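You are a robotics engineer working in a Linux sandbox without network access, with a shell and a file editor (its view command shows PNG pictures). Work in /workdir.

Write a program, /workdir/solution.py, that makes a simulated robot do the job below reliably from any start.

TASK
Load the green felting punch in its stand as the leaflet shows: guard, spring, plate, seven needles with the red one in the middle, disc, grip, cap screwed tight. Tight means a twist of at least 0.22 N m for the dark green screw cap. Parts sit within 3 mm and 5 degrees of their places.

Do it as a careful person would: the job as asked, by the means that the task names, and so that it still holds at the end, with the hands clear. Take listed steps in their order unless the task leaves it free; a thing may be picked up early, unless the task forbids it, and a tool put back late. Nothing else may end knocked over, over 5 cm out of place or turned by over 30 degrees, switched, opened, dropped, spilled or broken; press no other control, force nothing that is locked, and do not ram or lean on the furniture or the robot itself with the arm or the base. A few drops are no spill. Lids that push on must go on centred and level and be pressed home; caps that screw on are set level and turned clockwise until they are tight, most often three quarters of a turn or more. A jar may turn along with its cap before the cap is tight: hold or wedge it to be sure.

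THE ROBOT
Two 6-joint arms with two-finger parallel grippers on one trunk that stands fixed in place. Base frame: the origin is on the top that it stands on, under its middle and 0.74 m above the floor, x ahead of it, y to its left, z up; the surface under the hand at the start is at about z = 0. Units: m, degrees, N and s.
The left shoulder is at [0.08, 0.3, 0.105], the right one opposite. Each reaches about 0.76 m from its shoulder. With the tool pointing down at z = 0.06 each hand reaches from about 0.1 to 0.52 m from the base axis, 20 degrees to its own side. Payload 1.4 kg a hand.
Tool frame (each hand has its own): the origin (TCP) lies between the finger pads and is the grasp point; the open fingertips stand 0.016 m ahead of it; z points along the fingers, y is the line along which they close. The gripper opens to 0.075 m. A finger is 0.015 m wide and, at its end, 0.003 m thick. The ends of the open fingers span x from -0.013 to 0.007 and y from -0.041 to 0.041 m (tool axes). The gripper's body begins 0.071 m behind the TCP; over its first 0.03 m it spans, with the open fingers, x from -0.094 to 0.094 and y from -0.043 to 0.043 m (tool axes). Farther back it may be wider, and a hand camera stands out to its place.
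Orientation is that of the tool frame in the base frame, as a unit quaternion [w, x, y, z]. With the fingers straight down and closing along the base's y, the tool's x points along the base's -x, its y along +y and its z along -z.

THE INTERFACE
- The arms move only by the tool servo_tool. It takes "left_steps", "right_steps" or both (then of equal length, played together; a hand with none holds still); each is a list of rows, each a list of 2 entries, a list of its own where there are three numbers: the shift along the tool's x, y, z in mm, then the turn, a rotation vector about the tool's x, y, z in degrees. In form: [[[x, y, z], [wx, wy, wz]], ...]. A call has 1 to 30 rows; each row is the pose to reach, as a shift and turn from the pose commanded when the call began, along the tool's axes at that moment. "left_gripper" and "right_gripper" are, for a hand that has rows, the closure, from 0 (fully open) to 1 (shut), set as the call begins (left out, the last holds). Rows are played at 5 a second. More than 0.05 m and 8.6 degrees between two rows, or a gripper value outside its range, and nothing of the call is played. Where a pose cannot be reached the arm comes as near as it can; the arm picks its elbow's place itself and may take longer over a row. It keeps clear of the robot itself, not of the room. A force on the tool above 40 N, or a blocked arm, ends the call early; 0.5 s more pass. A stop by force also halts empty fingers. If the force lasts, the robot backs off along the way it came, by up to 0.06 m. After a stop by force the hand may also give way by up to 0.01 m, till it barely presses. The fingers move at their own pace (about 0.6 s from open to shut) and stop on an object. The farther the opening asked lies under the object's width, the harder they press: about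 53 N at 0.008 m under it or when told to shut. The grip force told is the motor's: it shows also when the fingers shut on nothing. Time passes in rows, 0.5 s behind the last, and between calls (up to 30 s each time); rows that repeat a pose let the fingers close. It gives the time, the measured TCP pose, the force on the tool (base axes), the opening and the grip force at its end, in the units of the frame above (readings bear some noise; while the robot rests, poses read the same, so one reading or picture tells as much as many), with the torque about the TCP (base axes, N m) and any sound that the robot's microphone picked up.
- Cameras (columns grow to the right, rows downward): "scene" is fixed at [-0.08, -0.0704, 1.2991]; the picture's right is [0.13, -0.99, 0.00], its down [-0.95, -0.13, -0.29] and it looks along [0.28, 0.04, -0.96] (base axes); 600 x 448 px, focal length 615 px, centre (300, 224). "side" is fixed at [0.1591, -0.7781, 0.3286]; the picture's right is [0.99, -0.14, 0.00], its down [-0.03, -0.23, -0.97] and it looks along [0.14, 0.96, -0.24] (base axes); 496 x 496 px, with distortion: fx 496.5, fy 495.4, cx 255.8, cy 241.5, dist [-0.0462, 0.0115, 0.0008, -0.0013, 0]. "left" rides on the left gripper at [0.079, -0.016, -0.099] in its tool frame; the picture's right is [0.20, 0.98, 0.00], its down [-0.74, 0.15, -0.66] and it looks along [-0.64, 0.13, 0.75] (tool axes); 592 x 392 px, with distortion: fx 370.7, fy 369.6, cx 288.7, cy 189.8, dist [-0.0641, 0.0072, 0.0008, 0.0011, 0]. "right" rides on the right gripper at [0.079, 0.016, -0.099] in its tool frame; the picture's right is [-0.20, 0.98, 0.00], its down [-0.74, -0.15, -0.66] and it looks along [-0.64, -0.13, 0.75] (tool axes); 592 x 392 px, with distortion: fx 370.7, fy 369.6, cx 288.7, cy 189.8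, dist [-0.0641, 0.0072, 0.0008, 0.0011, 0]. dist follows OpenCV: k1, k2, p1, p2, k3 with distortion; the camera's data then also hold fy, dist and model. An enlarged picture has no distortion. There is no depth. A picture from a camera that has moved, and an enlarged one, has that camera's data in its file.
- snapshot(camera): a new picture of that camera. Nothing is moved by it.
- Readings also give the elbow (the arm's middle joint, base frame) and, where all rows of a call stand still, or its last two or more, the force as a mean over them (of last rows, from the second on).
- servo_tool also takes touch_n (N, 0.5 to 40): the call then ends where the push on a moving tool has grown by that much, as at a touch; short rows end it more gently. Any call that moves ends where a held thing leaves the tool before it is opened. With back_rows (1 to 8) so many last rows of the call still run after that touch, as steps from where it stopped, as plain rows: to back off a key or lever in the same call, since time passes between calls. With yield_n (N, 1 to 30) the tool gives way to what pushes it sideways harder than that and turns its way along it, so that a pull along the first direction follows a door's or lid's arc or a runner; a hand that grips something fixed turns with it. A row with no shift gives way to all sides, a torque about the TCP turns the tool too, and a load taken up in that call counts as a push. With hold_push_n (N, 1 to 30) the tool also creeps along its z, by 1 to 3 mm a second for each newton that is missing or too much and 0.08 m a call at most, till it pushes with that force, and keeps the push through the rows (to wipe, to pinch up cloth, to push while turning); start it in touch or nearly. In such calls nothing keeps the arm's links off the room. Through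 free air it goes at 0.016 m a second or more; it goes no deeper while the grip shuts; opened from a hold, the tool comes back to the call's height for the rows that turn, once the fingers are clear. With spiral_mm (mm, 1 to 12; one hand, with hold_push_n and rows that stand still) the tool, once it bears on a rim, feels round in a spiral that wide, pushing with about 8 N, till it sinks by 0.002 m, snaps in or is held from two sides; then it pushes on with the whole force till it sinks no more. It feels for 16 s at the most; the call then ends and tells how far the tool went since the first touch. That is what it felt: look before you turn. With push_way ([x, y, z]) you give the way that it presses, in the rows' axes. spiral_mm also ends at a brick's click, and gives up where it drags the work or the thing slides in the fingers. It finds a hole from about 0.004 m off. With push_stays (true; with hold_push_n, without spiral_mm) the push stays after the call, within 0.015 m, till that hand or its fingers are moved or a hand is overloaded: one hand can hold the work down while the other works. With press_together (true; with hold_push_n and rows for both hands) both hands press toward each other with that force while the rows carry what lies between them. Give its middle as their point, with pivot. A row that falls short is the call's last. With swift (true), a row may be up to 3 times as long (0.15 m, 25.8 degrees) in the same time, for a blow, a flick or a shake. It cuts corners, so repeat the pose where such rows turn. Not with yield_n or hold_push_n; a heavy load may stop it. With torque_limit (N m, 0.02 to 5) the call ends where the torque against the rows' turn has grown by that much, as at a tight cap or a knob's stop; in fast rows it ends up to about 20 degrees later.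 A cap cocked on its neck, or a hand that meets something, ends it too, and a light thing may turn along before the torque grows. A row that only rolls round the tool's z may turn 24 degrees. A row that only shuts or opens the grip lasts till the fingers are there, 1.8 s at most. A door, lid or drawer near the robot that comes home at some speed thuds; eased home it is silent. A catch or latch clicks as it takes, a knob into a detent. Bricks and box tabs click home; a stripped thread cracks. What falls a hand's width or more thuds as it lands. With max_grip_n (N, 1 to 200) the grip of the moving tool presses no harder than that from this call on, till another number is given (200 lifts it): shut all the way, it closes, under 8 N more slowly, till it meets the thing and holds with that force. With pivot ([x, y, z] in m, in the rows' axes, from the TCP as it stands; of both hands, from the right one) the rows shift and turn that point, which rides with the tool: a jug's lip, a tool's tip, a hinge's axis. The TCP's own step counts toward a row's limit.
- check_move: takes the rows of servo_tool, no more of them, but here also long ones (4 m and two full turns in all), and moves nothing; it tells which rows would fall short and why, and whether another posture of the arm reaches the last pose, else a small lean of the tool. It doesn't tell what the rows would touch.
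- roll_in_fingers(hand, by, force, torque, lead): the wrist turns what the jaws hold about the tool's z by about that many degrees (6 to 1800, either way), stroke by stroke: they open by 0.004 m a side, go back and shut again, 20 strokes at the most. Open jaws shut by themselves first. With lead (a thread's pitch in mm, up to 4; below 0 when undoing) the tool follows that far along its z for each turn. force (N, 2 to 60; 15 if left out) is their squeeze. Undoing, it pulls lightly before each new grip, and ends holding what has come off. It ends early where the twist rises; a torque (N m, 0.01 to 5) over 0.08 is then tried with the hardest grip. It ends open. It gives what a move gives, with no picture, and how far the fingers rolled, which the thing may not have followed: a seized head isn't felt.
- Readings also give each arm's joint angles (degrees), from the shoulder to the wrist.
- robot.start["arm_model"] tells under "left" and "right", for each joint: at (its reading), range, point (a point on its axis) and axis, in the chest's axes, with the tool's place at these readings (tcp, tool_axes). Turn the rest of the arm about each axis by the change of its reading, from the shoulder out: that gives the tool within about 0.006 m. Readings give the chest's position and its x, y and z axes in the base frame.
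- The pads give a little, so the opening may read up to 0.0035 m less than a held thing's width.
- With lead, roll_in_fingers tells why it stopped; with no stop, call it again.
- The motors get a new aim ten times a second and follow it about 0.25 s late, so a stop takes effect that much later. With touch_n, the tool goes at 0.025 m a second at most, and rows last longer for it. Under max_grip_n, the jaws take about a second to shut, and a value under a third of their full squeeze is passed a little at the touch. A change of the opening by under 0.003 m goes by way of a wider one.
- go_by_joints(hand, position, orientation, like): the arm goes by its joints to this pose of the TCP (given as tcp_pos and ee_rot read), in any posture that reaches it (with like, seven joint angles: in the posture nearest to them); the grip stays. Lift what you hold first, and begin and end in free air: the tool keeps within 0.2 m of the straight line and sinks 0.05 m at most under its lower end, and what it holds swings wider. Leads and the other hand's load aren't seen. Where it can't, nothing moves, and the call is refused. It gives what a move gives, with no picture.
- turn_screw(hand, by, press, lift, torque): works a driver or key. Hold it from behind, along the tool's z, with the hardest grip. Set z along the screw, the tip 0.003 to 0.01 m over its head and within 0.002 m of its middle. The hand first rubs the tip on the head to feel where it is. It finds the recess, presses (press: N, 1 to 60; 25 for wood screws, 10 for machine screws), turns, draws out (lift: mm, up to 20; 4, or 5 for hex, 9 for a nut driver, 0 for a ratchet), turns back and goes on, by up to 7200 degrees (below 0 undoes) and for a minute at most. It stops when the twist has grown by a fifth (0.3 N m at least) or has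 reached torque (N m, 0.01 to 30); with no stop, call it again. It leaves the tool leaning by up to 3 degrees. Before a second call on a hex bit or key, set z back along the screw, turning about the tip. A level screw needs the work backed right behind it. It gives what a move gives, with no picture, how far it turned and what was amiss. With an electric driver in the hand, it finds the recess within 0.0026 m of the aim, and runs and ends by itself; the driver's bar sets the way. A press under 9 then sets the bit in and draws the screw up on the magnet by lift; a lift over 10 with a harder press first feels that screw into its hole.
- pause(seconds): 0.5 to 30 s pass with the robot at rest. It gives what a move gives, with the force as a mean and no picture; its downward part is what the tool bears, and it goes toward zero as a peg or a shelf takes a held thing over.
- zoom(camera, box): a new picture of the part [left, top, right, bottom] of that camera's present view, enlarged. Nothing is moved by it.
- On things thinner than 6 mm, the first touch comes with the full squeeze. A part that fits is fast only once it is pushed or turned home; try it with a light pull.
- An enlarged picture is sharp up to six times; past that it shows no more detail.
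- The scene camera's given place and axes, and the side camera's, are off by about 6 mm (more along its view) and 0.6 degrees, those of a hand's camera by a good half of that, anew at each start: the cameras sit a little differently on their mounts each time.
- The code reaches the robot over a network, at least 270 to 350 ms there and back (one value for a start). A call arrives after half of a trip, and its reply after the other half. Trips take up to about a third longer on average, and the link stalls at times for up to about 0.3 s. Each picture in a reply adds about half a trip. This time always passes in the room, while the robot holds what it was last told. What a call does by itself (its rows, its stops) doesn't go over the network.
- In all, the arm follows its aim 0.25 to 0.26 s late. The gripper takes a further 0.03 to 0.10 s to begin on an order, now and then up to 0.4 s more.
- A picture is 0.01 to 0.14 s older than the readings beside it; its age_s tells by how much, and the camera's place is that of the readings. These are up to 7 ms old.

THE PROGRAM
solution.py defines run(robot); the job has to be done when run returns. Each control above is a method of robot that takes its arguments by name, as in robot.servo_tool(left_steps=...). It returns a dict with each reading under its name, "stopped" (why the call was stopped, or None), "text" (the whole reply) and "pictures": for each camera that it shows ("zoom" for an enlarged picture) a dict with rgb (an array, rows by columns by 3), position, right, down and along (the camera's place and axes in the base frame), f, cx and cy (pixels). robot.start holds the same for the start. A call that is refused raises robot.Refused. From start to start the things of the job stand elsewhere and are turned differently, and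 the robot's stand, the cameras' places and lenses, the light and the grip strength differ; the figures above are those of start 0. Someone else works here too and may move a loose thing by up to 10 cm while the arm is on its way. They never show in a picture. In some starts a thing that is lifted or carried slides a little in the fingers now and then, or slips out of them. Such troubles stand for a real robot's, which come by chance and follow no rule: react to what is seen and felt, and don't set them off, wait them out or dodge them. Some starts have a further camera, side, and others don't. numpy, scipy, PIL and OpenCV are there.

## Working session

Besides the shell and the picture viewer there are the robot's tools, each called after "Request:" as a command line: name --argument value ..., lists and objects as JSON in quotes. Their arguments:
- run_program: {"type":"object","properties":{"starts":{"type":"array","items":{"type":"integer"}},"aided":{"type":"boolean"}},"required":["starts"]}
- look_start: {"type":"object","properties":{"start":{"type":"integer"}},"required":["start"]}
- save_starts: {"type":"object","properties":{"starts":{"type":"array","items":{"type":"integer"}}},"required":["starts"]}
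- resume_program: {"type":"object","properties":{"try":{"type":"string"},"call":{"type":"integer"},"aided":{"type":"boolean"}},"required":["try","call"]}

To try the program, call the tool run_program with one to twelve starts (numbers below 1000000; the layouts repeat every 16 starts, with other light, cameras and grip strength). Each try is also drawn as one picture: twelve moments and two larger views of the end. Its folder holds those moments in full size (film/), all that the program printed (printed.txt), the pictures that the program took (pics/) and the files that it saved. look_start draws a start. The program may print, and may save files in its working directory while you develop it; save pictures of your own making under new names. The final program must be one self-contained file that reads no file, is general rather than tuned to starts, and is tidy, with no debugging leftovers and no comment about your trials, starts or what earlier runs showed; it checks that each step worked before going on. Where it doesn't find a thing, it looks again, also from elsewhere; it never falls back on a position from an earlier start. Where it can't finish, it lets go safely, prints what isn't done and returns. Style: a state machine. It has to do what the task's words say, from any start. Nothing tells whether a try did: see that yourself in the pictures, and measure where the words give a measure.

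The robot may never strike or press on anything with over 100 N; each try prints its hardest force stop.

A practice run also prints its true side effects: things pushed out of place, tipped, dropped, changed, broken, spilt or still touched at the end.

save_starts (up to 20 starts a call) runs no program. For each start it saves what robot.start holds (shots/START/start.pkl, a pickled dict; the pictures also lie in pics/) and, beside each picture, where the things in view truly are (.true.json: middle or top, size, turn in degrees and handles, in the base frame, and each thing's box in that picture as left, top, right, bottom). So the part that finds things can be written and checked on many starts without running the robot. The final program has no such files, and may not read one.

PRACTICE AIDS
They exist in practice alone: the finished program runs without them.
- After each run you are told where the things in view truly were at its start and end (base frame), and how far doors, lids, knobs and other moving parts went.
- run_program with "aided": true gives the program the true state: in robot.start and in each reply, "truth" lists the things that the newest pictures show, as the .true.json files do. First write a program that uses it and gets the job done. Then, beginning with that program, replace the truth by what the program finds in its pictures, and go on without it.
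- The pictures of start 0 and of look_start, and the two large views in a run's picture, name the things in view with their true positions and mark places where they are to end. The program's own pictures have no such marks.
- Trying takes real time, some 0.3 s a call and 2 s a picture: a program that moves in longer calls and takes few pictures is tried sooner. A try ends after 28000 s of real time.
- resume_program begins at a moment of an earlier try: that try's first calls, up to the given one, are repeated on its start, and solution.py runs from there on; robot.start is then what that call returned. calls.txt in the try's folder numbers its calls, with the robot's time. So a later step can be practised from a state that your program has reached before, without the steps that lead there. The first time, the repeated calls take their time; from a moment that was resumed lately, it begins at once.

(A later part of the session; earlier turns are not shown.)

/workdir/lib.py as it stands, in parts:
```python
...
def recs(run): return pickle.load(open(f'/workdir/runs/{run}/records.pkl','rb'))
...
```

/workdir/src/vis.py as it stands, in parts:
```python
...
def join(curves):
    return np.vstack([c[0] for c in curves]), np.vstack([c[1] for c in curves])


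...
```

```bash
cd /workdir && cat src/vis.py
```

```text
class View:
    """One undistorted picture and the pose of its camera (columns: right, down, along)."""

    def __init__(self, picture):
        self.T = camera_pose(picture)
        self.f = float(picture["f"])
        self.centre = np.array([picture["cx"], picture["cy"]]) - 0.5
        self.rgb = np.asarray(picture["rgb"], np.uint8)
        self.size = np.array(self.rgb.shape[1::-1])
        self.smooth = cv2.GaussianBlur(self.rgb.astype(np.float32), (0, 0), 0.7)

    @property
    def eye(self):
        return self.T[:3, 3]

    def project(self, points):
        p = (np.asarray(points, float) - self.eye) @ self.T[:3, :3]
        return self.centre + self.f * p[..., :2] / np.maximum(p[..., 2:], 1.0)

    def rays(self, pixels):
        xy = (np.asarray(pixels, float) - self.centre) / self.f
        return unit(np.concatenate([xy, np.ones_like(xy[..., :1])], -1) @ self.T[:3, :3].T)

    def on_level(self, pixels, height):
        rays = self.rays(pixels)
        return self.eye + rays * ((height - self.eye[2]) / rays[..., 2:])

    def pixels_per_mm(self, point):
        return self.f / max((point - self.eye) @ self.T[:3, 2], 1.0)

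    def shows(self, pixels, border=2):
        return ((pixels >= border) & (pixels <= self.size - 1 - border)).all(-1)

    def sample(self, pixels, image=None):
        image = self.smooth if image is None else image
        pixels = np.asarray(pixels, np.float32)
        grid = pixels.reshape(len(pixels), -1, 2)
        values = cv2.remap(image, grid, None, cv2.INTER_LINEAR, borderMode=cv2.BORDER_REPLICATE)
        return values.reshape(pixels.shape[:-1] + image.shape[2:])


def edge_field(image, blur):
    """Edge direction at each pixel as a doubled-angle vector, near unit length on clear edges."""
    gx = cv2.Sobel(image, cv2.CV_32F, 1, 0, scale=0.125)
    gy = cv2.Sobel(image, cv2.CV_32F, 0, 1, scale=0.125)
    xx, yy, xy = (gx * gx).mean(2), (gy * gy).mean(2), (gx * gy).mean(2)
    floor = max(4 * float(np.percentile(xx + yy, 35)), 0.6)
    return cv2.GaussianBlur(np.dstack([xx - yy, 2 * xy]) / (xx + yy + floor)[..., None], (0, 0), blur)


def circle(radius, height, count=72, centre=(0.0, 0.0)):
    a = np.arange(count) * 2 * np.pi / count
    points = np.c_[centre[0] + radius * np.cos(a), centre[1] + radius * np.sin(a), np.full(count, height)]
    return points, np.c_[-np.sin(a), np.cos(a), np.zeros(count)]


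def line(a, b, count):
    a, b = np.asarray(a, float), np.asarray(b, float)
    return a + np.outer((np.arange(count) + 0.5) / count, b - a), np.tile(unit(b - a), (count, 1))


def join(curves):
    return np.vstack([c[0] for c in curves]), np.vstack([c[1] for c in curves])


def flagged(sharp, rounded):
    """An outline: points, tangents and which of them lie on sharp edges and not on silhouettes."""
    points, tangents = join([*sharp, *rounded])
    return points, tangents, np.arange(len(points)) < sum(len(curve[0]) for curve in sharp)


class Turned:
    """A solid of revolution: its section, its sharp edges and the walls that give a silhouette."""

    CELL = 0.1

    def __init__(self, section, edges, walls):
        section = np.array(section, float)
        self.radius, self.low, self.high = section[:, 0].max(), section[:, 1].min(), section[:, 1].max()
        cells = np.round((section - [0, self.low]) / self.CELL).astype(np.int32) + [0, 1]
        self.solid = np.zeros((cells[:, 1].max() + 2, cells[:, 0].max() + 2), np.uint8)
        cv2.fillPoly(self.solid, [cells], 1)
        self.edges = join(edges)
        self.walls = join([line(*wall) for wall in walls])

    def contains(self, points):
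        r = np.minimum(np.hypot(points[..., 0], points[..., 1]) / self.CELL + 0.5, self.solid.shape[1] - 1)
        z = np.clip((points[..., 2] - self.low) / self.CELL + 1.5, 0, self.solid.shape[0] - 1)
        return self.solid[z.astype(int), r.astype(int)] > 0

    def silhouettes(self, eye):
        (r, z), (dr, dz) = self.walls[0].T, self.walls[1].T
        cosine = (r + dr * (eye[2] - z) / dz) / max(np.hypot(eye[0], eye[1]), 1e-6)
        real = np.abs(cosine) < 1
        for side in (1, -1):
            a = np.arctan2(eye[1], eye[0]) + side * np.arccos(np.clip(cosine, -1, 1))
            points = np.c_[r * np.cos(a), r * np.sin(a), z][real]
            normals = np.c_[dz * np.cos(a), dz * np.sin(a), -dr][real]
            yield points, unit(np.cross(normals, eye - points))

    def outline(self, eye):
        return flagged([self.edges], self.silhouettes(eye))


class Domed(Turned):
    """A solid of revolution whose top edge is rounded with the given radius."""

    def __init__(self, radius, height, rounding, edges, walls):
        a = np.linspace(0, np.pi / 2, 12)
        arc = np.c_[radius - rounding + rounding * np.cos(a), height - rounding + rounding * np.sin(a)]
        super().__init__([(0, 0), (radius, 0), *arc, (0, height)], edges, walls)
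        self.rounding = rounding
        self.core = circle(radius - rounding, height - rounding, 96)[0]

    def silhouettes(self, eye):
        yield from super().silhouettes(eye)
        outward, toward = unit(self.core * [1, 1, 0]), eye - self.core
        a, b = (toward * outward).sum(1), toward[:, 2]
        slope = np.arctan2(b, a) - np.arccos(np.minimum(self.rounding / np.hypot(a, b), 1))
        normals = outward * np.cos(slope)[:, None] + UP * np.sin(slope)[:, None]
        rim, real = self.core + self.rounding * normals, (slope > 0) & (slope < np.pi / 2)
        yield rim[real], unit(np.cross(normals, eye - rim))[real]


class Wire:
    """A round wire along a curve; it shows as two edges, and some marks, and hides next to nothing."""

    def __init__(self, points, tangents, radii, marks=()):
        self.points, self.tangents, self.marks = points, tangents, marks
        self.radii = np.broadcast_to(radii, len(points))
        self.low, self.high = (points[:, 2] - self.radii).min(), (points[:, 2] + self.radii).max()
        self.radius = (np.hypot(*points[:, :2].T) + self.radii).max()

    def contains(self, points):
        return np.zeros(points.shape[:-1], bool)

    def outline(self, eye):
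        aside = unit(np.cross(self.tangents, eye - self.points)) * self.radii[:, None]
        facing = [unit(points[:, :2]) @ unit(eye[:2]) > 0.6 for points, _ in self.marks]
        return flagged([], [(self.points + aside, self.tangents), (self.points - aside, self.tangents),
                            *((points[near], tangents[near]) for (points, tangents), near in zip(self.marks, facing))])


class Box:
    """An upright box round the origin, by its half sides and the heights of its foot and top."""

    def __init__(self, half, low, high):
        self.half, self.low, self.high = np.array(half), low, high
        corners = self.half * [(1, 1), (-1, 1), (-1, -1), (1, -1)]
        ends = [((*corners[i - 1], high), (*corners[i], high)) for i in range(4)]
        ends += [((*corner, low), (*corner, high)) for corner in corners]
        self.edges = join([line(a, b, int(np.linalg.norm(np.subtract(a, b)) / 4) + 1) for a, b in ends])

    def contains(self, points):
        return (np.abs(points[..., :2]) < self.half).all(-1) & (points[..., 2] > self.low) & (points[..., 2] < self.high)

    def outline(self, eye):
        return flagged([self.edges], [])


class Jaws:
    """The two fingers at an opening, in the tool's frame."""

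    low, high = 0.0, 16.0
    OUTER = join([line((5.55, 2.84, 15.89), (5.74, 7.56, -11.15), 20), line((4.89, 0.6, 16.71), (4.89, 1.4, 16.71), 3),
                  line((5.74, 7.56, -11.15), (6.01, 15.39, -30.49), 12)])
    INNER = join([line((4.81, 0.07, 16.22), (-5.77, 0.07, 16.12), 8),
                  line((-5.77, 0.07, 16.12), (-21.74, 0.21, -1.52), 14)])

    def __init__(self, opening):
        self.half = opening / 2

    def contains(self, points):
        x, y, z = points[..., 0], np.abs(points[..., 1]) - self.half, points[..., 2]
        thickness = np.interp(z, [-70, -30, -11, 16], [18, 15, 7.4, 2.8])
        return (y > 0.3) & (y < thickness) & (x < 5.5) & (x > np.maximum(0.88 * z - 20, -90)) & (z < 16.3) & (z > -95)

    def outline(self, eye):
        curves = []
        for side in (1, -1):
            shown = [self.OUTER, self.INNER] if self.half - side * eye[1] > 8 else [self.OUTER]
            curves += [((points + [0, self.half, 0]) * [1, side, 1], along * [1, side, 1]) for points, along in shown]
        return flagged([], curves)


class Group:
    """Several shapes, each with its pose, as one."""

    def __init__(self, members):
        self.members = [(shape, T, inv(T)) for shape, T in members]
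        self.low = min(T[2, 3] + shape.low for shape, T in members)
        self.high = max(T[2, 3] + shape.high for shape, T in members)

    def contains(self, points):
        return np.any([shape.contains(apply(back, points)) for shape, _, back in self.members], 0)

    def outline(self, eye):
        outlines = [(T, *shape.outline(apply(back, eye))) for shape, T, back in self.members]
        points, tangents = join([(apply(T, points), tangents @ T[:3, :3].T) for T, points, tangents, _ in outlines])
        return points, tangents, np.concatenate([sharp for *_, sharp in outlines])


SIGHT = np.r_[np.arange(1.0, 6.0, 0.5), np.arange(6.0, 30.0, 1.0), np.arange(30.0, 110.0, 2.0)]


def visible_outline(view, shape, T, others=()):
    """The points and tangents of a shape's outline (own frame) that a view shows."""
    eye = apply(inv(T), view.eye)
    points, tangents, sharp = shape.outline(eye)
    sight = points[:, None] + unit(eye - points)[:, None] * SIGHT[:, None]
    hidden = shape.contains(sight) & (sharp[:, None] | (SIGHT >= 6))
    for other, place in others:
        hidden |= other.contains(apply(inv(place) @ T, sight))
    seen = ~hidden.any(1) & view.shows(view.project(apply(T, points)))
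    return points[seen], tangents[seen]


def in_picture(view, T, points, tangents):
    """Pixels and unit normals of outline points."""
    pixels = view.project(apply(T, points))
    along = view.project(apply(T, points + 0.05 * tangents)) - pixels
    return pixels, unit(along[:, ::-1] * [1, -1] + 1e-12)


def moved(T, step, about):
    """A pose shifted by step[:3] and turned by step[3:] about a point."""
    R = rot(step[3:])
    return pose(R @ T[:3, :3], R @ (T[:3, 3] - about) + about + step[:3])


def nearest_edges(view, pixels, normals, reach):
    """Offset along each normal to the likeliest edge, and how clear that edge is (0 to 1)."""
    offsets = np.arange(-np.ceil(2 * reach) - 2, np.ceil(2 * reach) + 2.1, 0.5)
    across = normals[:, None, ::-1] * [1, -1]
    grid = pixels[:, None] + normals[:, None] * offsets[:, None]
    strip = [view.sample(grid + across * k) for k in (-2.0, 0.0, 2.0)]
    profile = sum(strip) / 3
    slope = np.sqrt(((profile[:, 2:] - profile[:, :-2]) ** 2).mean(2))
    sideways = np.sqrt(((strip[2] - strip[0])[:, 2:-2] ** 2).mean(2)) / 4
    before, peak, after = slope[:, :-2], slope[:, 1:-1], slope[:, 2:]
    place = offsets[2:-2] + np.clip(0.25 * (before - after) / (before - 2 * peak + after - 1e-6), -0.25, 0.25)
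    clear = peak**2 / (peak**2 + 6 * sideways**2 + 1.5) * ((peak >= before) & (peak > after))
    best = np.argmax(clear * peak**0.4 * np.exp(-0.5 * (place / reach) ** 2), 1)
    rows = np.arange(len(pixels))
    return place[rows, best], clear[rows, best]


def fit(views, shape, T, others=(), shift=20.0, tilt=10.0, spin=0.01, reaches=(1.3, 0.7, 0.35, 0.15), prior=None):
    """Lay a shape's outline on the edges in the views.

    shift (mm), tilt and spin (degrees) say how far the pose may stray from the prior,
    and reaches (mm) how far edges are sought in each round.
    Returns the pose and, for each view, the share of the outline that lies on an edge.
    """
    prior = T if prior is None else prior
    middle = [0, 0, (shape.low + shape.high) / 2]
    stiffness = 1 / np.r_[np.broadcast_to(shift, 3), np.radians([tilt, tilt, spin])] ** 2
    support = [0.0] * len(views)
    for reach in reaches:
        outlines = [visible_outline(view, shape, T, others) for view in views]
        for _ in range(3):
            about, frame = apply(T, middle), np.eye(6)
            frame[3:, 3:] = T[:3, :3]
            stray = np.r_[about - apply(prior, middle), rotvec(T[:3, :3] @ prior[:3, :3].T)]
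            H = frame @ np.diag(stiffness) @ frame.T
            g = -H @ stray
            for k, (view, (points, tangents)) in enumerate(zip(views, outlines)):
                if len(points) < 12:
                    support[k] = 0.0
                    continue
                pixels, normals = in_picture(view, T, points, tangents)
                width = max(reach * view.pixels_per_mm(about), 0.6 + reach)
                offsets, clear = nearest_edges(view, pixels, normals, width)
                J = edge_jacobian(view, apply(T, points), normals, about)
                weights = clear / (1 + (offsets / (0.9 * width)) ** 2) ** 2
                H += J.T @ (J * weights[:, None])
                g += J.T @ (weights * offsets)
                support[k] = float(np.mean(clear * (np.abs(offsets) < 1.0)))
            T = moved(T, np.linalg.solve(H, g), about)
    return T, support


def edge_jacobian(view, points, normals, about):
    p = (points - view.eye) @ view.T[:3, :3]
    slope = np.c_[normals, -(normals * p[:, :2]).sum(1) / p[:, 2]] * (view.f / p[:, 2:]) @ view.T[:3, :3].T
    return np.c_[slope, np.cross(points - about, slope)]


def doubled(normals):
    return np.c_[normals[:, 0] ** 2 - normals[:, 1] ** 2, 2 * normals[:, 0] * normals[:, 1]].astype(np.float32)


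def slide(field, pixels, normals, span):
    """Match of an outline with an edge field for every shift of up to span pixels."""
    padded = cv2.copyMakeBorder(field, span, span, span, span, cv2.BORDER_CONSTANT, value=0)
    cells = np.clip(np.round(pixels).astype(int), 0, np.array(field.shape[1::-1]) - 1)
    low, high = cells.min(0), cells.max(0)
    template = np.zeros((*(high - low + 1)[::-1], 2), np.float32)
    np.add.at(template, (cells[:, 1] - low[1], cells[:, 0] - low[0]), doubled(normals))
    window = padded[low[1]:high[1] + 2 * span + 1, low[0]:high[0] + 2 * span + 1]
    return cv2.matchTemplate(window, template, cv2.TM_CCORR) / len(pixels)


def search(view, shape, T, others=(), span=20.0, depths=(-8, -4, 0, 4, 8), tilts=(0,), spins=(0,), keep=3):
    """The likeliest poses near T, by sliding the outline over the picture (span and depths in mm)."""
    about = apply(T, [0, 0, shape.high])
    shrink = min(1.0, 2.0 / view.pixels_per_mm(about))
    field = edge_field(cv2.resize(view.smooth, None, fx=shrink, fy=shrink, interpolation=cv2.INTER_AREA), 0.7)
    cells = int(span * view.pixels_per_mm(about) * shrink) + 1
    ray = unit(about - view.eye)
    level = unit(np.cross(ray, T[:3, 2]) + 1e-9)
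    found = []
    for nod, roll, spin in itertools.product(tilts, tilts, spins):
        turned = moved(T, np.r_[0, 0, 0, np.radians(level * nod + ray * roll + T[:3, 2] * spin)], about)
        points, tangents = visible_outline(view, shape, turned, others)
        if len(points) < 12:
            continue
        for depth in depths:
            trial = moved(turned, np.r_[ray * depth, 0, 0, 0], about)
            pixels, normals = in_picture(view, trial, points, tangents)
            _, score, _, at = cv2.minMaxLoc(slide(field, (pixels + 0.5) * shrink - 0.5, normals, cells))
            new_ray = view.rays(view.project(about) + (np.array(at) - cells) / shrink)
            found.append((score, moved(trial, np.r_[0, 0, 0, np.cross(ray, new_ray)], view.eye)))
    return [trial for _, trial in sorted(found, key=lambda item: -item[0])[:keep]]


def find(view, shape, T, others=(), shift=20.0, tilt=10.0, spin=0.01, **where):
    """Search for a shape near T and fit it. Returns its pose and support."""
    fits = [fit([view], shape, trial, others, shift, tilt, spin, prior=pose(T[:3, :3], trial[:3, 3]))
            for trial in search(view, shape, T, others, **where)]
    best, support = max(fits, key=lambda item: item[1][0], default=(T, [0.0]))
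    return best, support[0]


def best_match(views, shape, trials, others=()):
    """The trial pose whose outline lies best on the edges in the views."""
    scores = np.zeros(len(trials))
    for view in views:
        field = edge_field(view.smooth, 1.2)
        points, tangents = visible_outline(view, shape, trials[len(trials) // 2], others)
        for k, trial in enumerate(trials if len(points) else ()):
            pixels, normals = in_picture(view, trial, points, tangents)
            scores[k] += (view.sample(pixels, field) * doubled(normals)).sum() / len(points)
    return trials[np.argmax(scores)]


def find_in_pair(views, shape, T, others=(), tilt=10.0, spin=0.01, **where):
    """Find a shape near T in the first view, then along that line of sight in the second, and fit it to both."""
    fits = [(T, [0.0, 0.0])]
    for trial in search(views[0], shape, T, others, depths=(0,), **where):
        trial = fit(views[:1], shape, trial, others, tilt=tilt, spin=spin)[0]
        ray = unit(apply(trial, [0, 0, shape.high / 2]) - views[0].eye)
        trial = best_match(views[1:], shape, [shifted(trial, ray * d) for d in np.arange(-7, 7.1, 0.25)], others)
        fits.append(fit(views, shape, trial, others, tilt=tilt, spin=spin, reaches=(0.7, 0.35, 0.15)))
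    return max(fits, key=lambda item: sum(item[1]))


def warmth(rgb):
    """Near 0.6 on red or yellow paint, near 0 on steel."""
    return (rgb[..., 0] - rgb[..., 2]) / (rgb[..., 0] + rgb[..., 2] + 20)
```

```bash
cd /workdir && cat src/scene.py; cat lib.py ed.py tr.sh n.sh mont.py; ls runs | tail -15; ls runs/014_start32/dbg | head -60
```

```text
TABLE = np.mgrid[-80:531:10, -420:441:10, 0:1].reshape(3, -1).T


class Plan:
    """What a view shows of a level over the table, as if from straight above: rows along x, a pixel a mm."""

    def __init__(self, view, height, cast):
        level = TABLE + UP * height
        seen = level[view.shows(view.project(level))]
        self.corner, far = seen.min(0), seen.max(0)
        grid = np.moveaxis(np.mgrid[:far[0] - self.corner[0] + 1, :far[1] - self.corner[1] + 1, :1][..., 0], 0, -1)
        self.rgb = view.sample(view.project(grid + self.corner))
        self.tone = tones(self.rgb) - cast

    def peaks(self, scores, count):
        """The highest local maxima of a map, as (score, point)."""
        cells = np.argwhere(scores == cv2.dilate(scores, np.ones((21, 21))))
        cells = cells[np.argsort(-scores[tuple(cells.T)])[:count]]
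        return [(scores[x, y], self.corner + [x, y, 0]) for x, y in cells]

    def ring(self, centre, inner, outer):
        """The tones between two radii round a point."""
        points = join([circle(radius, 0, 60) for radius in np.linspace(inner, outer, 4)])[0] + centre - self.corner
        cells = np.clip(np.round(points[:, :2]).astype(int), 0, np.array(self.tone.shape[:2]) - 1)
        return self.tone[tuple(cells.T)]

    def match(self, image, pattern, reach, yaws):
        """The upright pose at which pattern(x, y) lies best on a map, and how well."""
        grid, found = np.mgrid[-reach:reach + 1, -reach:reach + 1], []
        for yaw in yaws:
            kernel = pattern(*np.tensordot(upright([0, 0, 0], -yaw)[:2, :2], grid, 1)).astype(np.float32)
            scores = cv2.filter2D(image, -1, kernel / kernel[kernel > 0].sum(), borderType=cv2.BORDER_CONSTANT)
            found += [(score, upright(point * [1, 1, 0], yaw)) for score, point in self.peaks(scores, 1)]
        return max(found, key=lambda item: item[0])[::-1]


def tones(rgb):
    """Lightness, redness and blueness, on a logarithmic scale."""
    return np.log(rgb + 12) @ np.array([[1, 3, 0], [1, -3, -3], [1, 0, 3]], np.float32) / 3


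def colour_cast(views):
    """The tint that a camera gives to the grey table."""
    pixels = [view.project(TABLE) for view in views]
    table = np.vstack([tones(view.sample(at))[view.shows(at)] for view, at in zip(views, pixels)])
    return np.median(table, 0) * np.float32([0, 1, 1])


@dataclass(frozen=True)
class Top:
    """How a round part looks from above."""

    height: float
    radii: tuple    # of the edges of its top
    rim: tuple      # the radii between which it is judged
    looks: tuple    # lightness against the table, redness, blueness and speckle of the rim, lightness of the middle
    leeway: tuple

    def candidates(self, view, cast):
        """The places that the part may have in a view, as (score, point)."""
        plan = Plan(view, self.height, cast)
        points, tangents = join([circle(radius, 0) for radius in self.radii])
        kernel = np.zeros((61, 61, 2), np.float32)
        np.add.at(kernel, tuple(np.round(points[:, :2] + 30).astype(int).T), doubled(tangents[:, :2] * [-1, 1]))
        field = edge_field(plan.rgb, 0.7)
        roundness = sum(cv2.filter2D(field[..., k], -1, kernel[..., k]) for k in range(2)) / len(points)
        for score, centre in plan.peaks(roundness, 12):
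            rim, table = plan.ring(centre, *self.rim), np.median(plan.ring(centre, 28, 40)[:, 0])
            speckle = np.abs(rim[3:, 0] - rim[:-3, 0]).mean()
            looks = np.r_[np.median(rim, 0) - [table, 0, 0], speckle, np.median(plan.ring(centre, 3, 9)[:, 0]) - table]
            record("top", score=score, centre=centre, looks=looks)  #dev
            yield score - 0.13 * np.linalg.norm((looks - self.looks) / self.leeway), centre * [1, 1, 0]


TOPS = {
    "barrel": Top(92, (19.8, 17.5), (18.2, 19.2), (0.15, -0.22, -0.18, 0.1, -0.7), (0.25, 0.05, 0.05, 0.06, 0.4)),
    "guard": Top(35, (17, 13.2), (14.3, 15.9), (0.25, -0.01, 0, 0.02, -0.1), (0.08, 0.04, 0.04, 0.025, 0.18)),
    "spring": Top(16, (16.5, 14.9), (14.5, 16.9), (-0.2, 0.01, 0.01, 0.13, -0.25), (0.12, 0.04, 0.04, 0.04, 0.12)),
    "plate": Top(25, (19.6, 17), (13, 18.5), (0.32, 0.04, -0.04, 0.05, 0.44), (0.12, 0.04, 0.04, 0.03, 0.12)),
    "disc": Top(10, (16.4,), (9, 13), (-0.87, 0.03, 0, 0.02, -0.85), (0.17, 0.05, 0.05, 0.025, 0.17)),
    "grip": Top(20, (24.8, 21.3), (22.4, 23.8), (-0.06, 0.54, -0.64, 0.05, -0.4), (0.25, 0.12, 0.18, 0.08, 0.3)),
    "cap": Top(38, (24.5,), (14, 22), (-0.5, -0.57, -0.3, 0.07, -0.48), (0.25, 0.15, 0.07, 0.06, 0.3))}


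def find_round(name, views, allowed):
    """The likeliest allowed place of a round part in the views of one camera, or None."""
    cast = colour_cast(views)
    found = [item for view in views for item in TOPS[name].candidates(view, cast) if allowed(item[1])]
    score, point = max(found, key=lambda item: item[0], default=(0, None))
    note("found", name, score, point, "next", max([s for s, p in found if np.linalg.norm(p - point) > 25], default=0))  #dev
    return upright(point) if score > 0.3 else None


def oblong(x, y, half):
    return (np.abs(x) < half[0]) & (np.abs(y) < half[1])


def find_rack(view):
    """The rough pose of the rack: a long strip of wood with bare table round it."""
    plan = Plan(view, 25, colour_cast([view]))
    wood = np.clip((plan.tone[..., 1] - plan.tone[..., 2]) / 0.2 - 1, 0, 1)
    T, score = plan.match(wood, lambda x, y: 1.5 * oblong(x, y, (25, 110)) - 0.5 * oblong(x, y, (45, 135)),
                          145, range(-90, 90, 3))
    note("found rack", score)  #dev
    return T if score > 0.55 else None


def find_leaflet(view):
    """The pose of the leaflet's lower edge, with x pointing toward its back."""
    plan = Plan(view, 0, colour_cast([view]))
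    white = plan.tone[..., 0] - np.abs(plan.tone[..., 1] - plan.tone[..., 2])
    step = np.clip(white - np.roll(white, 7, axis=0), 0, 0.25) / 0.25
    step[:250] = 0
    T, score = plan.match(step, lambda x, y: 1.0 * oblong(x - 3, y, (2, 210)), 215, np.arange(-45, 45, 0.75))
    note("found leaflet", score)  #dev
    return T if score > 0.35 else None


def standing(view, T, height):
    """The pose on the table of a thing seen at T, going by the line of sight to a height on it."""
    return upright(view.on_level(view.project(apply(T, UP * height)), height) * [1, 1, 0], bearing(T[:2, 0]))


def find_standing(view, shapes, T, spins):
    """The exact pose of shapes that stand together on the table near T, or None."""
    group = Group([(shape, np.eye(4)) for shape in shapes])
    T, support = find(view, group, T, shift=(20, 20, 0.5), tilt=0.01, spin=90, span=10, depths=(0,), spins=spins)
    note("standing", T[:3, 3], bearing(T[:2, 0]), support); show("standing", [view], [(group, T)])  #dev
    return standing(view, T, 50) if support > 0.35 else None
import pickle,sys,glob,os,json,time
exec(compile(''.join(open(f'/workdir/src/{n}.py').read() for n in ('kin','vis','shapes','arm','scene','job','dev') if os.path.exists(f'/workdir/src/{n}.py')),'/workdir/solution.py','exec'))
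from mont import montage
DEV['dir']='/workdir/v/dbg'; DEV['log']=sys.stdout
def calls(run):
    f=open(f'/workdir/runs/{run}/calls.pkl','rb'); start=pickle.load(f); out={}
    while True:
        try: c=pickle.load(f)
        except Exception: return start,out
        if not isinstance(c[2],str): out[c[2].get('n',len(out)+1)]=c
def pic(c):
    p=list(c[2]['pictures'].values())[0]; return dict(p,rgb=cv2.imdecode(p['rgb'],1))
def recs(run): return pickle.load(open(f'/workdir/runs/{run}/records.pkl','rb'))
def overlay(view,items,scale=1,others=()):
    im=cv2.resize(view.rgb[:,:,::-1],None,fx=scale,fy=scale,interpolation=cv2.INTER_CUBIC)
    for k,(sh,T) in enumerate(items):
        p,t=visible_outline(view,sh,T,others)
        for u in (view.project(apply(T,p))+.5)*scale-.5: cv2.circle(im,tuple(np.round(u*16).astype(int)),12,(255,0,255),-1,cv2.LINE_AA,4)
    return np.ascontiguousarray(im[::-1,::-1]) if view.T[2,1]>0 else im
import inspect
def tune(make,samples,keys=None,its=10,tilt=3,spin=.01,shift=5,reach0=4):
    d={k:p.default for k,p in inspect.signature(make).parameters.items()}; ks=keys or list(d)
    for it in range(its):
        sh=make(**d); shs=[make(**{**d,k:d[k]+.001}) for k in ks]; A=np.eye(len(ks))*2.; b=np.zeros(len(ks)); sup=[]
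        reach=reach0 if it<3 else 2 if it<6 else 1
        for x in samples:
            v,T,oth=x
            if shift>.01: T,_=fit([v],sh,T,oth,spin=spin,tilt=tilt,shift=shift,reaches=(reach/5,)); x[1]=T
            eye=apply(inv(T),v.eye); p,t=visible_outline(v,sh,T,oth)
            if len(p)<5: continue
            uv,nn=in_picture(v,T,p,t); o,c=nearest_edges(v,uv,nn,reach); w=c/(1+(o/(.7*reach))**2)**2; sup.append(np.mean(c*(abs(o)<1)))
            Jp=edge_jacobian(v,apply(T,p),nn,apply(T,[0,0,sh.high])); Jd=[]
            for s2 in shs:
                p2=s2.outline(eye)[0]; p2=p2[cdist(p,p2).argmin(1)]; Jd.append(np.clip(((v.project(apply(T,p2))-uv)*nn).sum(1)/.001,-30,30))
            Jd=np.array(Jd).T; P=np.diag(1/np.r_[[shift]*3,np.radians([tilt]*3)]**2)
            Hpp=Jp.T@(Jp*w[:,None])+P; Hpd=Jp.T@(Jd*w[:,None]); gp=Jp.T@(w*o)
            A+=Jd.T@(Jd*w[:,None])-Hpd.T@np.linalg.solve(Hpp,Hpd); b+=Jd.T@(w*o)-Hpd.T@np.linalg.solve(Hpp,gp)
        for k,s in zip(ks,np.linalg.solve(A,b)): d[k]+=s
    print({k:round(float(x),2) for k,x in d.items()},len(samples),np.round(np.percentile(sup,[10,50,90]),2)); return make(**d)
def plot(series,size=(330,300),title='',lim=None,lines=False):
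    im=np.full((size[1],size[0],3),255,np.uint8); al=np.vstack([s for s in series if len(s)] or [np.zeros((1,2))])
    lo,hi=(al.min(0),al.max(0)) if lim is None else np.array(lim,float); sp=np.maximum(hi-lo,1e-3); lo=lo-.08*sp; sp=sp*1.14
    f=lambda p:(int((p[0]-lo[0])/sp[0]*size[0]),int(size[1]-(p[1]-lo[1])/sp[1]*size[1]))
    for ax in (0,1):
        st=min([m*10.**e for m in (1,2,5) for e in range(-3,4)],key=lambda s:abs(np.log(sp[ax]/s/7)))
        for v in np.arange(np.ceil(lo[ax]/st),(lo[ax]+sp[ax])/st)*st:
            a,b=lo.copy(),lo+sp; a[ax]=b[ax]=v; cv2.line(im,f(a),f(b),(150,)*3 if abs(v)<1e-9 else (225,)*3); cv2.putText(im,f'{v:g}',(f(a)[0]+1,f(a)[1]-2),0,.33,(0,0,0))
    C=[(200,60,0),(0,0,220),(0,150,0),(200,0,200),(0,160,220),(0,0,0)]
    for k,s in enumerate(series):
        for p in s: cv2.circle(im,f(p),2,C[k%6],-1)
        if lines and len(s): cv2.polylines(im,[np.array([f(p) for p in s])],False,C[k%6])
    cv2.putText(im,title,(40,14),0,.45,(0,0,0)); cv2.rectangle(im,(0,0),(size[0]-1,size[1]-1),(0,0,0)); return im
def shown(run,n,C=None,R=None,tag=''):
    C=C or calls(run)[1]; R=R or recs(run); r=[r for r in R if r['kind']=='show' and r['n']==n and tag in r['tag']][0]; vs=[]
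    for k,T in enumerate(r['views']):
        v=View(pic(C[n-len(r['views'])+1+k])); v.T=T; vs.append(v)
    return vs,r['poses']
def sub(f,*pairs):
    s=open(f).read()
    for a,b in pairs:
        assert a in s,(f,a); s=s.replace(a,b)
    open(f,'w').write(s)
def between(f,a,b,new):
    s=open(f).read(); i=s.index(a); j=s.index(b,i+1) if b else len(s); open(f,'w').write(s[:i]+new+s[j:])
#!/bin/bash
for d in runs/$1_start*; do echo "${d##*start} $(tail -1 $d/notes.txt | cut -d' ' -f3) $(grep "TROUBLE\|SOUND" $d/notes.txt | head -${2:-3} | sed 's/TROUBLE //' | cut -c1-110 | tr '\n' ' ')"; done
#!/bin/bash
# n.sh run from to [pattern to drop]
awk -v a=$2 -v b=$3 '{n=substr($1,2,length($1)-2)+0; if(n>=a&&n<=b)print}' runs/$1/notes.txt | grep -v "${4:-trim\|register\|choose}" | sed -E 's/ +/ /g; s/\[ /[/g; s/ \]/]/g' | cut -c1-${5:-170}
import sys, cv2, numpy as np
def montage(files, cols, out, scale=1.0, labels=True):
    ims=[]
    for f in files:
        im = cv2.imread(f) if isinstance(f,str) else f
        if scale!=1: im=cv2.resize(im,None,fx=scale,fy=scale,interpolation=cv2.INTER_AREA if scale<1 else cv2.INTER_CUBIC)
        if labels and isinstance(f,str):
            im=im.copy(); t='/'.join(f.split('/')[-3:]).replace('pics/','').replace('.png','')
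            cv2.putText(im,t,(3,12),0,0.42,(0,0,0),3); cv2.putText(im,t,(3,12),0,0.42,(0,255,255),1)
        ims.append(im)
    h=max(i.shape[0] for i in ims); w=max(i.shape[1] for i in ims)
    rows=(len(ims)+cols-1)//cols
    M=np.zeros((rows*h,cols*w,3),np.uint8)
    for k,i in enumerate(ims):
        r,c=divmod(k,cols); M[r*h:r*h+i.shape[0],c*w:c*w+i.shape[1]]=i
    cv2.imwrite(out,M)
if __name__=='__main__':
    montage(sys.argv[4:],int(sys.argv[2]),sys.argv[1],float(sys.argv[3]))
013_start14
013_start15
013_start19
014_start32
014_start33
014_start34
014_start35
014_start36
014_start37
014_start38
014_start39
014_start40
014_start41
014_start42
014_start43
0001_mount.jpg
0007_mount.jpg
0026_standing.jpg
0027_standing.jpg
0031_cal.jpg
0035_cal.jpg
0039_cal.jpg
0043_cal.jpg
0047_cal.jpg
0054_cal.jpg
0058_cal.jpg
0062_cal.jpg
0066_cal.jpg
0070_cal.jpg
0079_see_guard.jpg
0096_measure_guard.jpg
0099_measure_guard.jpg
0108_measure_guard.jpg
0117_measure_guard.jpg
0126_measure_guard.jpg
0135_measure_guard.jpg
0138_measure_guard.jpg
0147_measure_guard.jpg
0156_measure_guard.jpg
0165_measure_guard.jpg
0168_measure_guard.jpg
0177_measure_guard.jpg
0186_measure_guard.jpg
0195_measure_guard.jpg
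0202_placed_guard.jpg
0208_see_spring.jpg
0223_measure_spring.jpg
0226_measure_spring.jpg
0229_measure_spring.jpg
0242_measure_spring.jpg
0247_measure_spring.jpg
0250_measure_spring.jpg
0263_measure_spring.jpg
0266_measure_spring.jpg
0269_measure_spring.jpg
0282_measure_spring.jpg
0286_measure_spring.jpg
0289_measure_spring.jpg
```

```bash
cd /workdir && for s in 32 33 36 38; do echo == $s; grep -n "guard" runs/014_start$s/notes.txt | grep -v STATE | sed -E 's/ +/ /g; s/\[ /[/g; s/ \]/]/g' | cut -c1-200 | head -18; done; python3 mont.py v/g.jpg 2 0.6 runs/014_start32/dbg/0096_measure_guard.jpg runs/014_start32/dbg/0195_measure_guard.jpg runs/014_start32/dbg/0202_placed_guard.jpg runs/014_start32/dbg/0079_see_guard.jpg
```

```text
== 32
16:[27] found guard 0.71 [399. 54. 0.] next -0.12
33:[73] grasp plan guard 2.01 left (-20, 20, 0)
34:[79] seen guard [0.85 -0.37 -2.] 0.13 0.83
43:[96] measure guard foot [4.03 -11.77 116.34] tilt [-1.02 2.74] change [4.88 -7.87 1.32] [0.36 0.32] TRUE [1. -9.] t2 z[0.116, 0.152]
46:[99] measure guard foot [-4.25 2.9 94.9] tilt [3.17 -3.94] change [-3.18 3.53 0.36] [0.77 0.85] TRUE [-3. 2.] t5 z[0.093, 0.132]
56:[108] measure guard foot [0.28 0.25 97.17] tilt [1.68 -3.34] change [-0.01 -0.04 -0.04] [0.77 0.85] TRUE [1. -1.] t4 z[0.096, 0.134]
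66:[117] measure guard foot [-0.18 0.21 98.47] tilt [1.51 -2.64] change [0.02 -0.04 -0.02] [0.74 0.86] TRUE [0. -1.] t3 z[0.097, 0.135]
76:[126] measure guard foot [0.36 -0.36 97.54] tilt [1.48 -2.67] change [0.02 -0.01 -0.01] [0.78 0.86] TRUE [1. -1.] t3 z[0.096, 0.134]
86:[135] measure guard foot [-0.33 -0.05 97.5] tilt [1.5 -2.61] change [-0.04 0.05 0.02] [0.75 0.85] TRUE [0. -1.] t3 z[0.096, 0.134]
90:[138] measure guard foot [-0.27 -0.64 82.66] tilt [1.68 -2.87] change [-0.04 0.04 -0.03] [0.81 0.88] TRUE [0. -2.] t4 z[0.081, 0.119]
100:[147] measure guard foot [-0.29 0.55 83.95] tilt [1.37 -2.83] change [0.02 -0.03 0.02] [0.82 0.86] TRUE [0. 0.] t3 z[0.083, 0.12]
110:[156] measure guard foot [-0.25 0.49 85.13] tilt [1.32 -2.72] change [-0.01 0.02 0.01] [0.81 0.82] TRUE [0. 0.] t3 z[0.084, 0.121]
120:[165] measure guard foot [-0.74 0.28 86.16] tilt [1.47 -2.46] change [0.03 -0.05 -0.] [0.81 0.83] TRUE [0. -1.] t3 z[0.085, 0.122]
124:[168] measure guard foot [-0.99 0.35 62.6] tilt [1.54 -2.52] change [0.17 -0.23 -0.16] [0.82 0.82] TRUE [-1. 0.] t3 z[0.061, 0.099]
134:[177] measure guard foot [-0.43 1.44 64.4] tilt [1.08 -2.59] change [-0.08 0.14 0.11] [0.82 0.84] TRUE [0. 1.] t3 z[0.063, 0.101]
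144:[186] measure guard foot [-0.74 1.36 65.1] tilt [1.21 -2.51] change [-0.05 0.04 0.] [0.82 0.86] TRUE [0. 1.] t3 z[0.064, 0.101]
154:[195] measure guard foot [-0.66 1.34 66.79] tilt [1.02 -2.33] change [0.04 -0.02 -0.01] [0.82 0.84] TRUE [0. 1.] t3 z[0.066, 0.103]
158:[202] placed guard False [4.7 3.76 11.48] 3.41 3.44 [0.43 0.43] TRUE [0. 1.] t6 z[0.049, 0.089]
== 33
16:[27] found guard 0.85 [141. -156. 0.] next 0.07
33:[73] grasp plan guard 1.31 right (100, 20, 0)
34:[79] seen guard [-2.16 1.65 -0.62] 0.66 0.88
42:[95] measure guard foot [1.78 4.01 114.61] tilt [0.1 -1.91] change [0.09 0.98 -0.38] [0.73 0.51] TRUE [1. 3.] t1 z[0.115, 0.151]
46:[99] measure guard foot [0.44 -0.4 94.14] tilt [-0.05 0.42] change [-0.08 -0.09 0.04] [0.72 0.43] TRUE [0. 0.] t1 z[0.094, 0.13]
50:[102] measure guard foot [0.05 -0.6 83.73] tilt [0.17 0.58] change [-0.17 -0.07 0.07] [0.77 0.61] TRUE [0. -1.] t1 z[0.084, 0.119]
54:[105] measure guard foot [-0.16 -0.72 63.9] tilt [0.1 0.58] change [-0. -0.06 0.06] [0.77 0.6] TRUE [0. -1.] t1 z[0.064, 0.099]
58:[112] placed guard False [1.39 -5.4 16.62] 1.66 1.72 [0.15 0.15] TRUE [0. -1.] t4 z[0.05, 0.087]
== 36
16:[27] found guard 0.78 [362. 226. 0.] next 0.15
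33:[73] grasp plan guard 0.13 left (-10, 20, 0)
34:[79] seen guard [3.19 0.83 -0.92] 0.25 0.88
43:[96] measure guard foot [-1.73 -3.94 112.76] tilt [-3.31 0.33] change [2.2 -1.5 0.54] [0.5 0.35] TRUE [-3. -5.] t4 z[0.111, 0.149]
53:[106] measure guard foot [2.5 -0.94 96.11] tilt [-0.74 0.19] change [0.83 -0.98 -0.87] [0.41 0.39] TRUE [2. -1.] t5 z[0.095, 0.133]
63:[115] measure guard foot [0.29 -0.14 95.28] tilt [-0.25 0.3] change [0.28 -0.25 -0.36] [0.37 0.29] TRUE [0. 0.] t5 z[0.094, 0.133]
67:[118] measure guard foot [1.21 -1.74 82.95] tilt [-0.74 0.62] change [0.62 -0.64 -0.24] [0.47 0.37] TRUE [0. -1.] t5 z[0.082, 0.121]
72:[122] measure guard foot [-0.19 0.23 83.67] tilt [-0.41 0.31] change [-0.43 0.47 0.26] [0.43 0.32] TRUE [-1. 1.] t5 z[0.083, 0.122]
76:[125] measure guard foot [-0.13 -0.76 61.41] tilt [-0.35 0.52] change [0.24 -0.73 -0.24] [0.44 0.42] TRUE [-1. 1.] t5 z[0.061, 0.1]
80:[128] measure guard foot [0.5 -0.58 61.33] tilt [-0.28 0.78] change [-0.06 -0.13 -0.01] [0.42 0.42] TRUE [-1. 2.] t5 z[0.061, 0.1]
84:[135] placed guard False [-10.17 1.12 20.7] 4.99 5.0 [0.29 0.29] TRUE [-1. 1.] t6 z[0.049, 0.088]
== 38
16:[27] found guard 0.74 [163. 60. 0.] next 0.11
33:[73] grasp plan guard 0.11 left (-70, 20, 0)
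34:[79] seen guard [-0.09 -1.83 0.67] 0.29 0.88
41:[94] measure guard foot [-2.9 -1.07 112.14] tilt [0.73 0.56] change [-0.11 -0.61 0.19] [0.7 0.74] TRUE [-3. -1.] t1 z[0.112, 0.148]
45:[98] measure guard foot [0.12 0.87 96.11] tilt [0.05 -0.1] change [-0.12 -0.01 -0.03] [0.74 0.77] TRUE [0. 1.] t0 z[0.096, 0.131]
49:[101] measure guard foot [-0.22 1.36 84.73] tilt [0.03 -0.08] change [0.01 -0. -0.01] [0.8 0.83] TRUE [0. 1.] t0 z[0.085, 0.12]
53:[104] measure guard foot [-0.35 1.19 64.26] tilt [-0.12 -0.03] change [0.05 0. 0.02] [0.82 0.8] TRUE [-1. 2.] t0 z[0.064, 0.099]
60:[110] measure guard foot [-0.12 0.04 64.36] tilt [-0.12 0.22] change [-0.05 -0.01 0.04] [0.83 0.84] TRUE [0. 1.] t0 z[0.064, 0.099]
64:[117] placed guard False [-2.44 3.72 29.04] 5.97 5.97 [0.34 0.34] TRUE [0. 1.] t0 z[0.02, 0.055]
```

View /workdir/v/g.jpg

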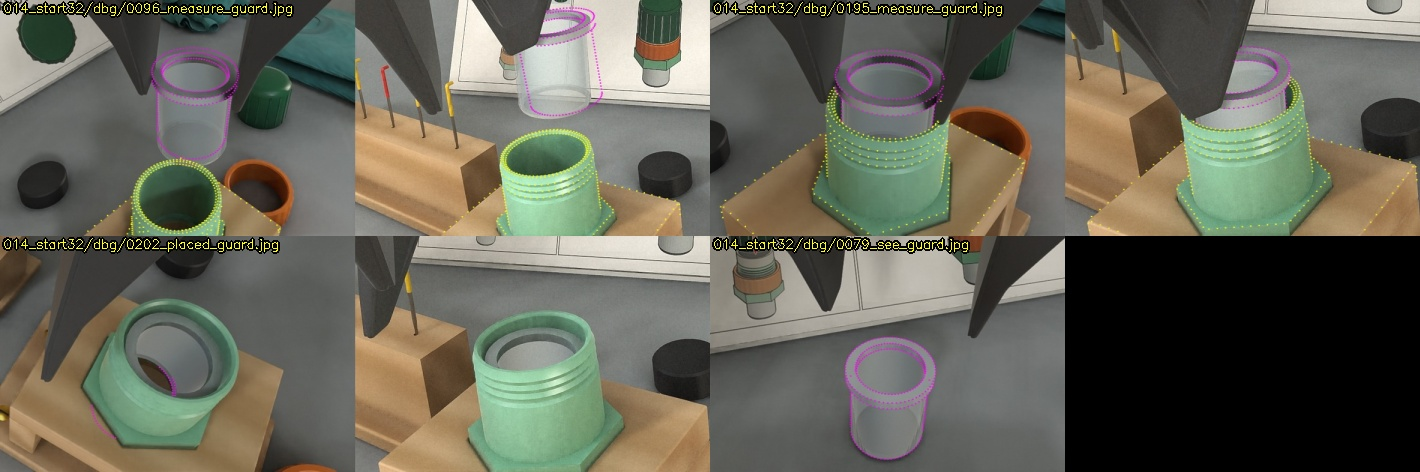

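```bash
cd /workdir && ./n.sh 014_start32 99 126 "register\|choose" 120; cat > an_pulse.py <<'E'
from lib import *
import glob
P=[]
for d in sorted(glob.glob('runs/014_start*')):
    P+=[r for r in recs(d[5:]) if r['kind']=='pulse']
print(len(P))
for j in range(6):
    out=[]
    for lo,hi in ((0.01,.12),(.12,.25),(.25,.45),(.45,.7),(.7,1.2),(1.2,9)):
        x=np.array([(r['travel'][j],r['gone'][j]) for r in P if lo<r['travel'][j]<=hi])
        if len(x)>3:
            e=x[:,1]-x[:,0]; out.append(f"{len(x):4d} {e.mean():+.2f} {e.std():.2f} z{(x[:,1]<.02).mean():.2f}")
        else: out.append(' '*21)
    still=np.array([r['d'][j] for r in P if r['travel'][j]==0])
    print(j,' | '.join(out),'still',still.std().round(3))
E
python3 an_pulse.py
```

```text
[99] measure guard foot [-4.25 2.9 94.9] tilt [3.17 -3.94] change [-3.18 3.53 0.36] [0.77 0.85] TRUE [-3. 2.] t5 z[0.093
[99] trim [4.25 -2.9 1.1 -3.94 -3.18 0.18] [0. -0.29 0. -0.93 0. -2.84]
[100] trim [0.19 0.4 -5.48 -2.78 -1.59 2.49] [0. 0.55 0. 0. 0. -0.39]
[101] trim [-0.25 0.5 1.45 -3.62 -1.89 2.86] [0. -0.52 0.14 0. 0. 0.]
[102] trim [0.21 -0.42 -1.73 -3.24 -1.67 2.95] [0. 0. 0. -0.11 0. 0.]
[103] trim [0.02 -0.05 -2.08 -3.16 -1.62 2.95] [0. 0.07 0. 0. 0. 0.]
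[104] trim [-0.04 0.06 -2.1 -3.14 -1.61 2.95] [0. 0.08 0. 0. 0. 0.]
[105] trim [-0.08 0.14 -2.1 -3.13 -1.6 2.96] [0. 0.09 0. 0. 0. 0.]
[108] measure guard foot [0.28 0.25 97.17] tilt [1.68 -3.34] change [-0.01 -0.04 -0.04] [0.77 0.85] TRUE [1. -1.] t4 z[0
[108] trim [-0.28 -0.25 -1.17 -3.3 -1.77 2.98] [0. 0. 0. 0. 0. 0.43]
[109] trim [0.08 -0.13 -1.04 -3.23 -1.91 2.57] [0. -0.08 0. 0. 0. 0.]
[110] trim [0.08 -0.14 -1.07 -3.23 -1.91 2.57] [0. -0.08 0. 0. 0. 0.]
[111] trim [0.08 -0.14 -1.08 -3.23 -1.91 2.57] [0. -0.08 0. 0. 0. 0.]
[112] trim [0.14 -0.21 -1.66 -3.09 -1.84 2.55] [0. 0. 0. 0. 0. -0.03]
[113] trim [0.52 -1.19 -0.45 -3.33 -1.92 2.66] [0. -0.11 0. -0.27 0. 0.1]
[114] trim [-0.52 1.05 0.14 -2.97 -1.77 2.56] [0. -0.42 0.28 0. 0. 0.]
[117] measure guard foot [-0.18 0.21 98.47] tilt [1.51 -2.64] change [0.02 -0.04 -0.02] [0.74 0.86] TRUE [0. -1.] t3 z[0
[117] trim [0.18 -0.21 -2.47 -2.6 -1.57 2.56] [0. 0.14 0. 0. 0. 0.]
[118] trim [0.21 -0.22 -1.66 -2.72 -1.64 2.54] [0. 0. 0. 0. 0. -0.09]
[119] trim [0.28 -0.43 -1.64 -2.82 -1.68 2.58] [0. 0. 0. -0.11 0. 0.]
[120] trim [-0.05 0.2 -1.67 -2.61 -1.57 2.58] [0. 0. 0. 0. 0. -0.05]
[121] trim [-0.03 0.17 -1.67 -2.61 -1.57 2.58] [0. 0. 0. 0. 0. -0.05]
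[122] trim [-0.04 0.16 -1.67 -2.62 -1.57 2.59] [0. 0. 0. 0. 0. -0.04]
[123] trim [-0.2 0.43 -1.98 -2.59 -1.54 2.62] [0. 0. 0.1 0. 0. 0.]
[126] measure guard foot [0.36 -0.36 97.54] tilt [1.48 -2.67] change [0.02 -0.01 -0.01] [0.78 0.86] TRUE [1. -1.] t3 z[0
[126] trim [-0.36 0.36 -1.54 -2.64 -1.54 2.62] [0. 0. 0.1 0. 0. 0.18]
651
0                       |                       |                       |    4 -0.36 0.64 z0.25 |                       |                       still 0.07
1   45 -0.03 0.13 z0.49 |  158 +0.01 0.21 z0.20 |   82 +0.07 0.27 z0.06 |   37 +0.24 0.30 z0.03 |    4 -0.20 0.27 z0.00 |                       still 0.077
2   11 +0.09 0.25 z0.27 |   96 -0.02 0.22 z0.22 |   83 +0.01 0.39 z0.22 |   30 +0.02 0.52 z0.13 |   12 +0.17 0.42 z0.00 |                       still 0.102
3   16 -0.03 0.11 z0.31 |   95 +0.00 0.16 z0.20 |   73 -0.05 0.21 z0.08 |   11 +0.07 0.24 z0.00 |                       |                       still 0.117
4                       |    5 -0.06 0.04 z0.00 |   18 -0.04 0.13 z0.00 |   30 -0.06 0.23 z0.07 |    8 -0.23 0.21 z0.00 |                       still 0.104
5   26 -0.03 0.10 z0.35 |   62 +0.00 0.10 z0.10 |  115 +0.01 0.14 z0.02 |   82 +0.00 0.16 z0.00 |   95 -0.09 0.19 z0.00 |   95 -0.15 0.25 z0.00 still 0.074
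```

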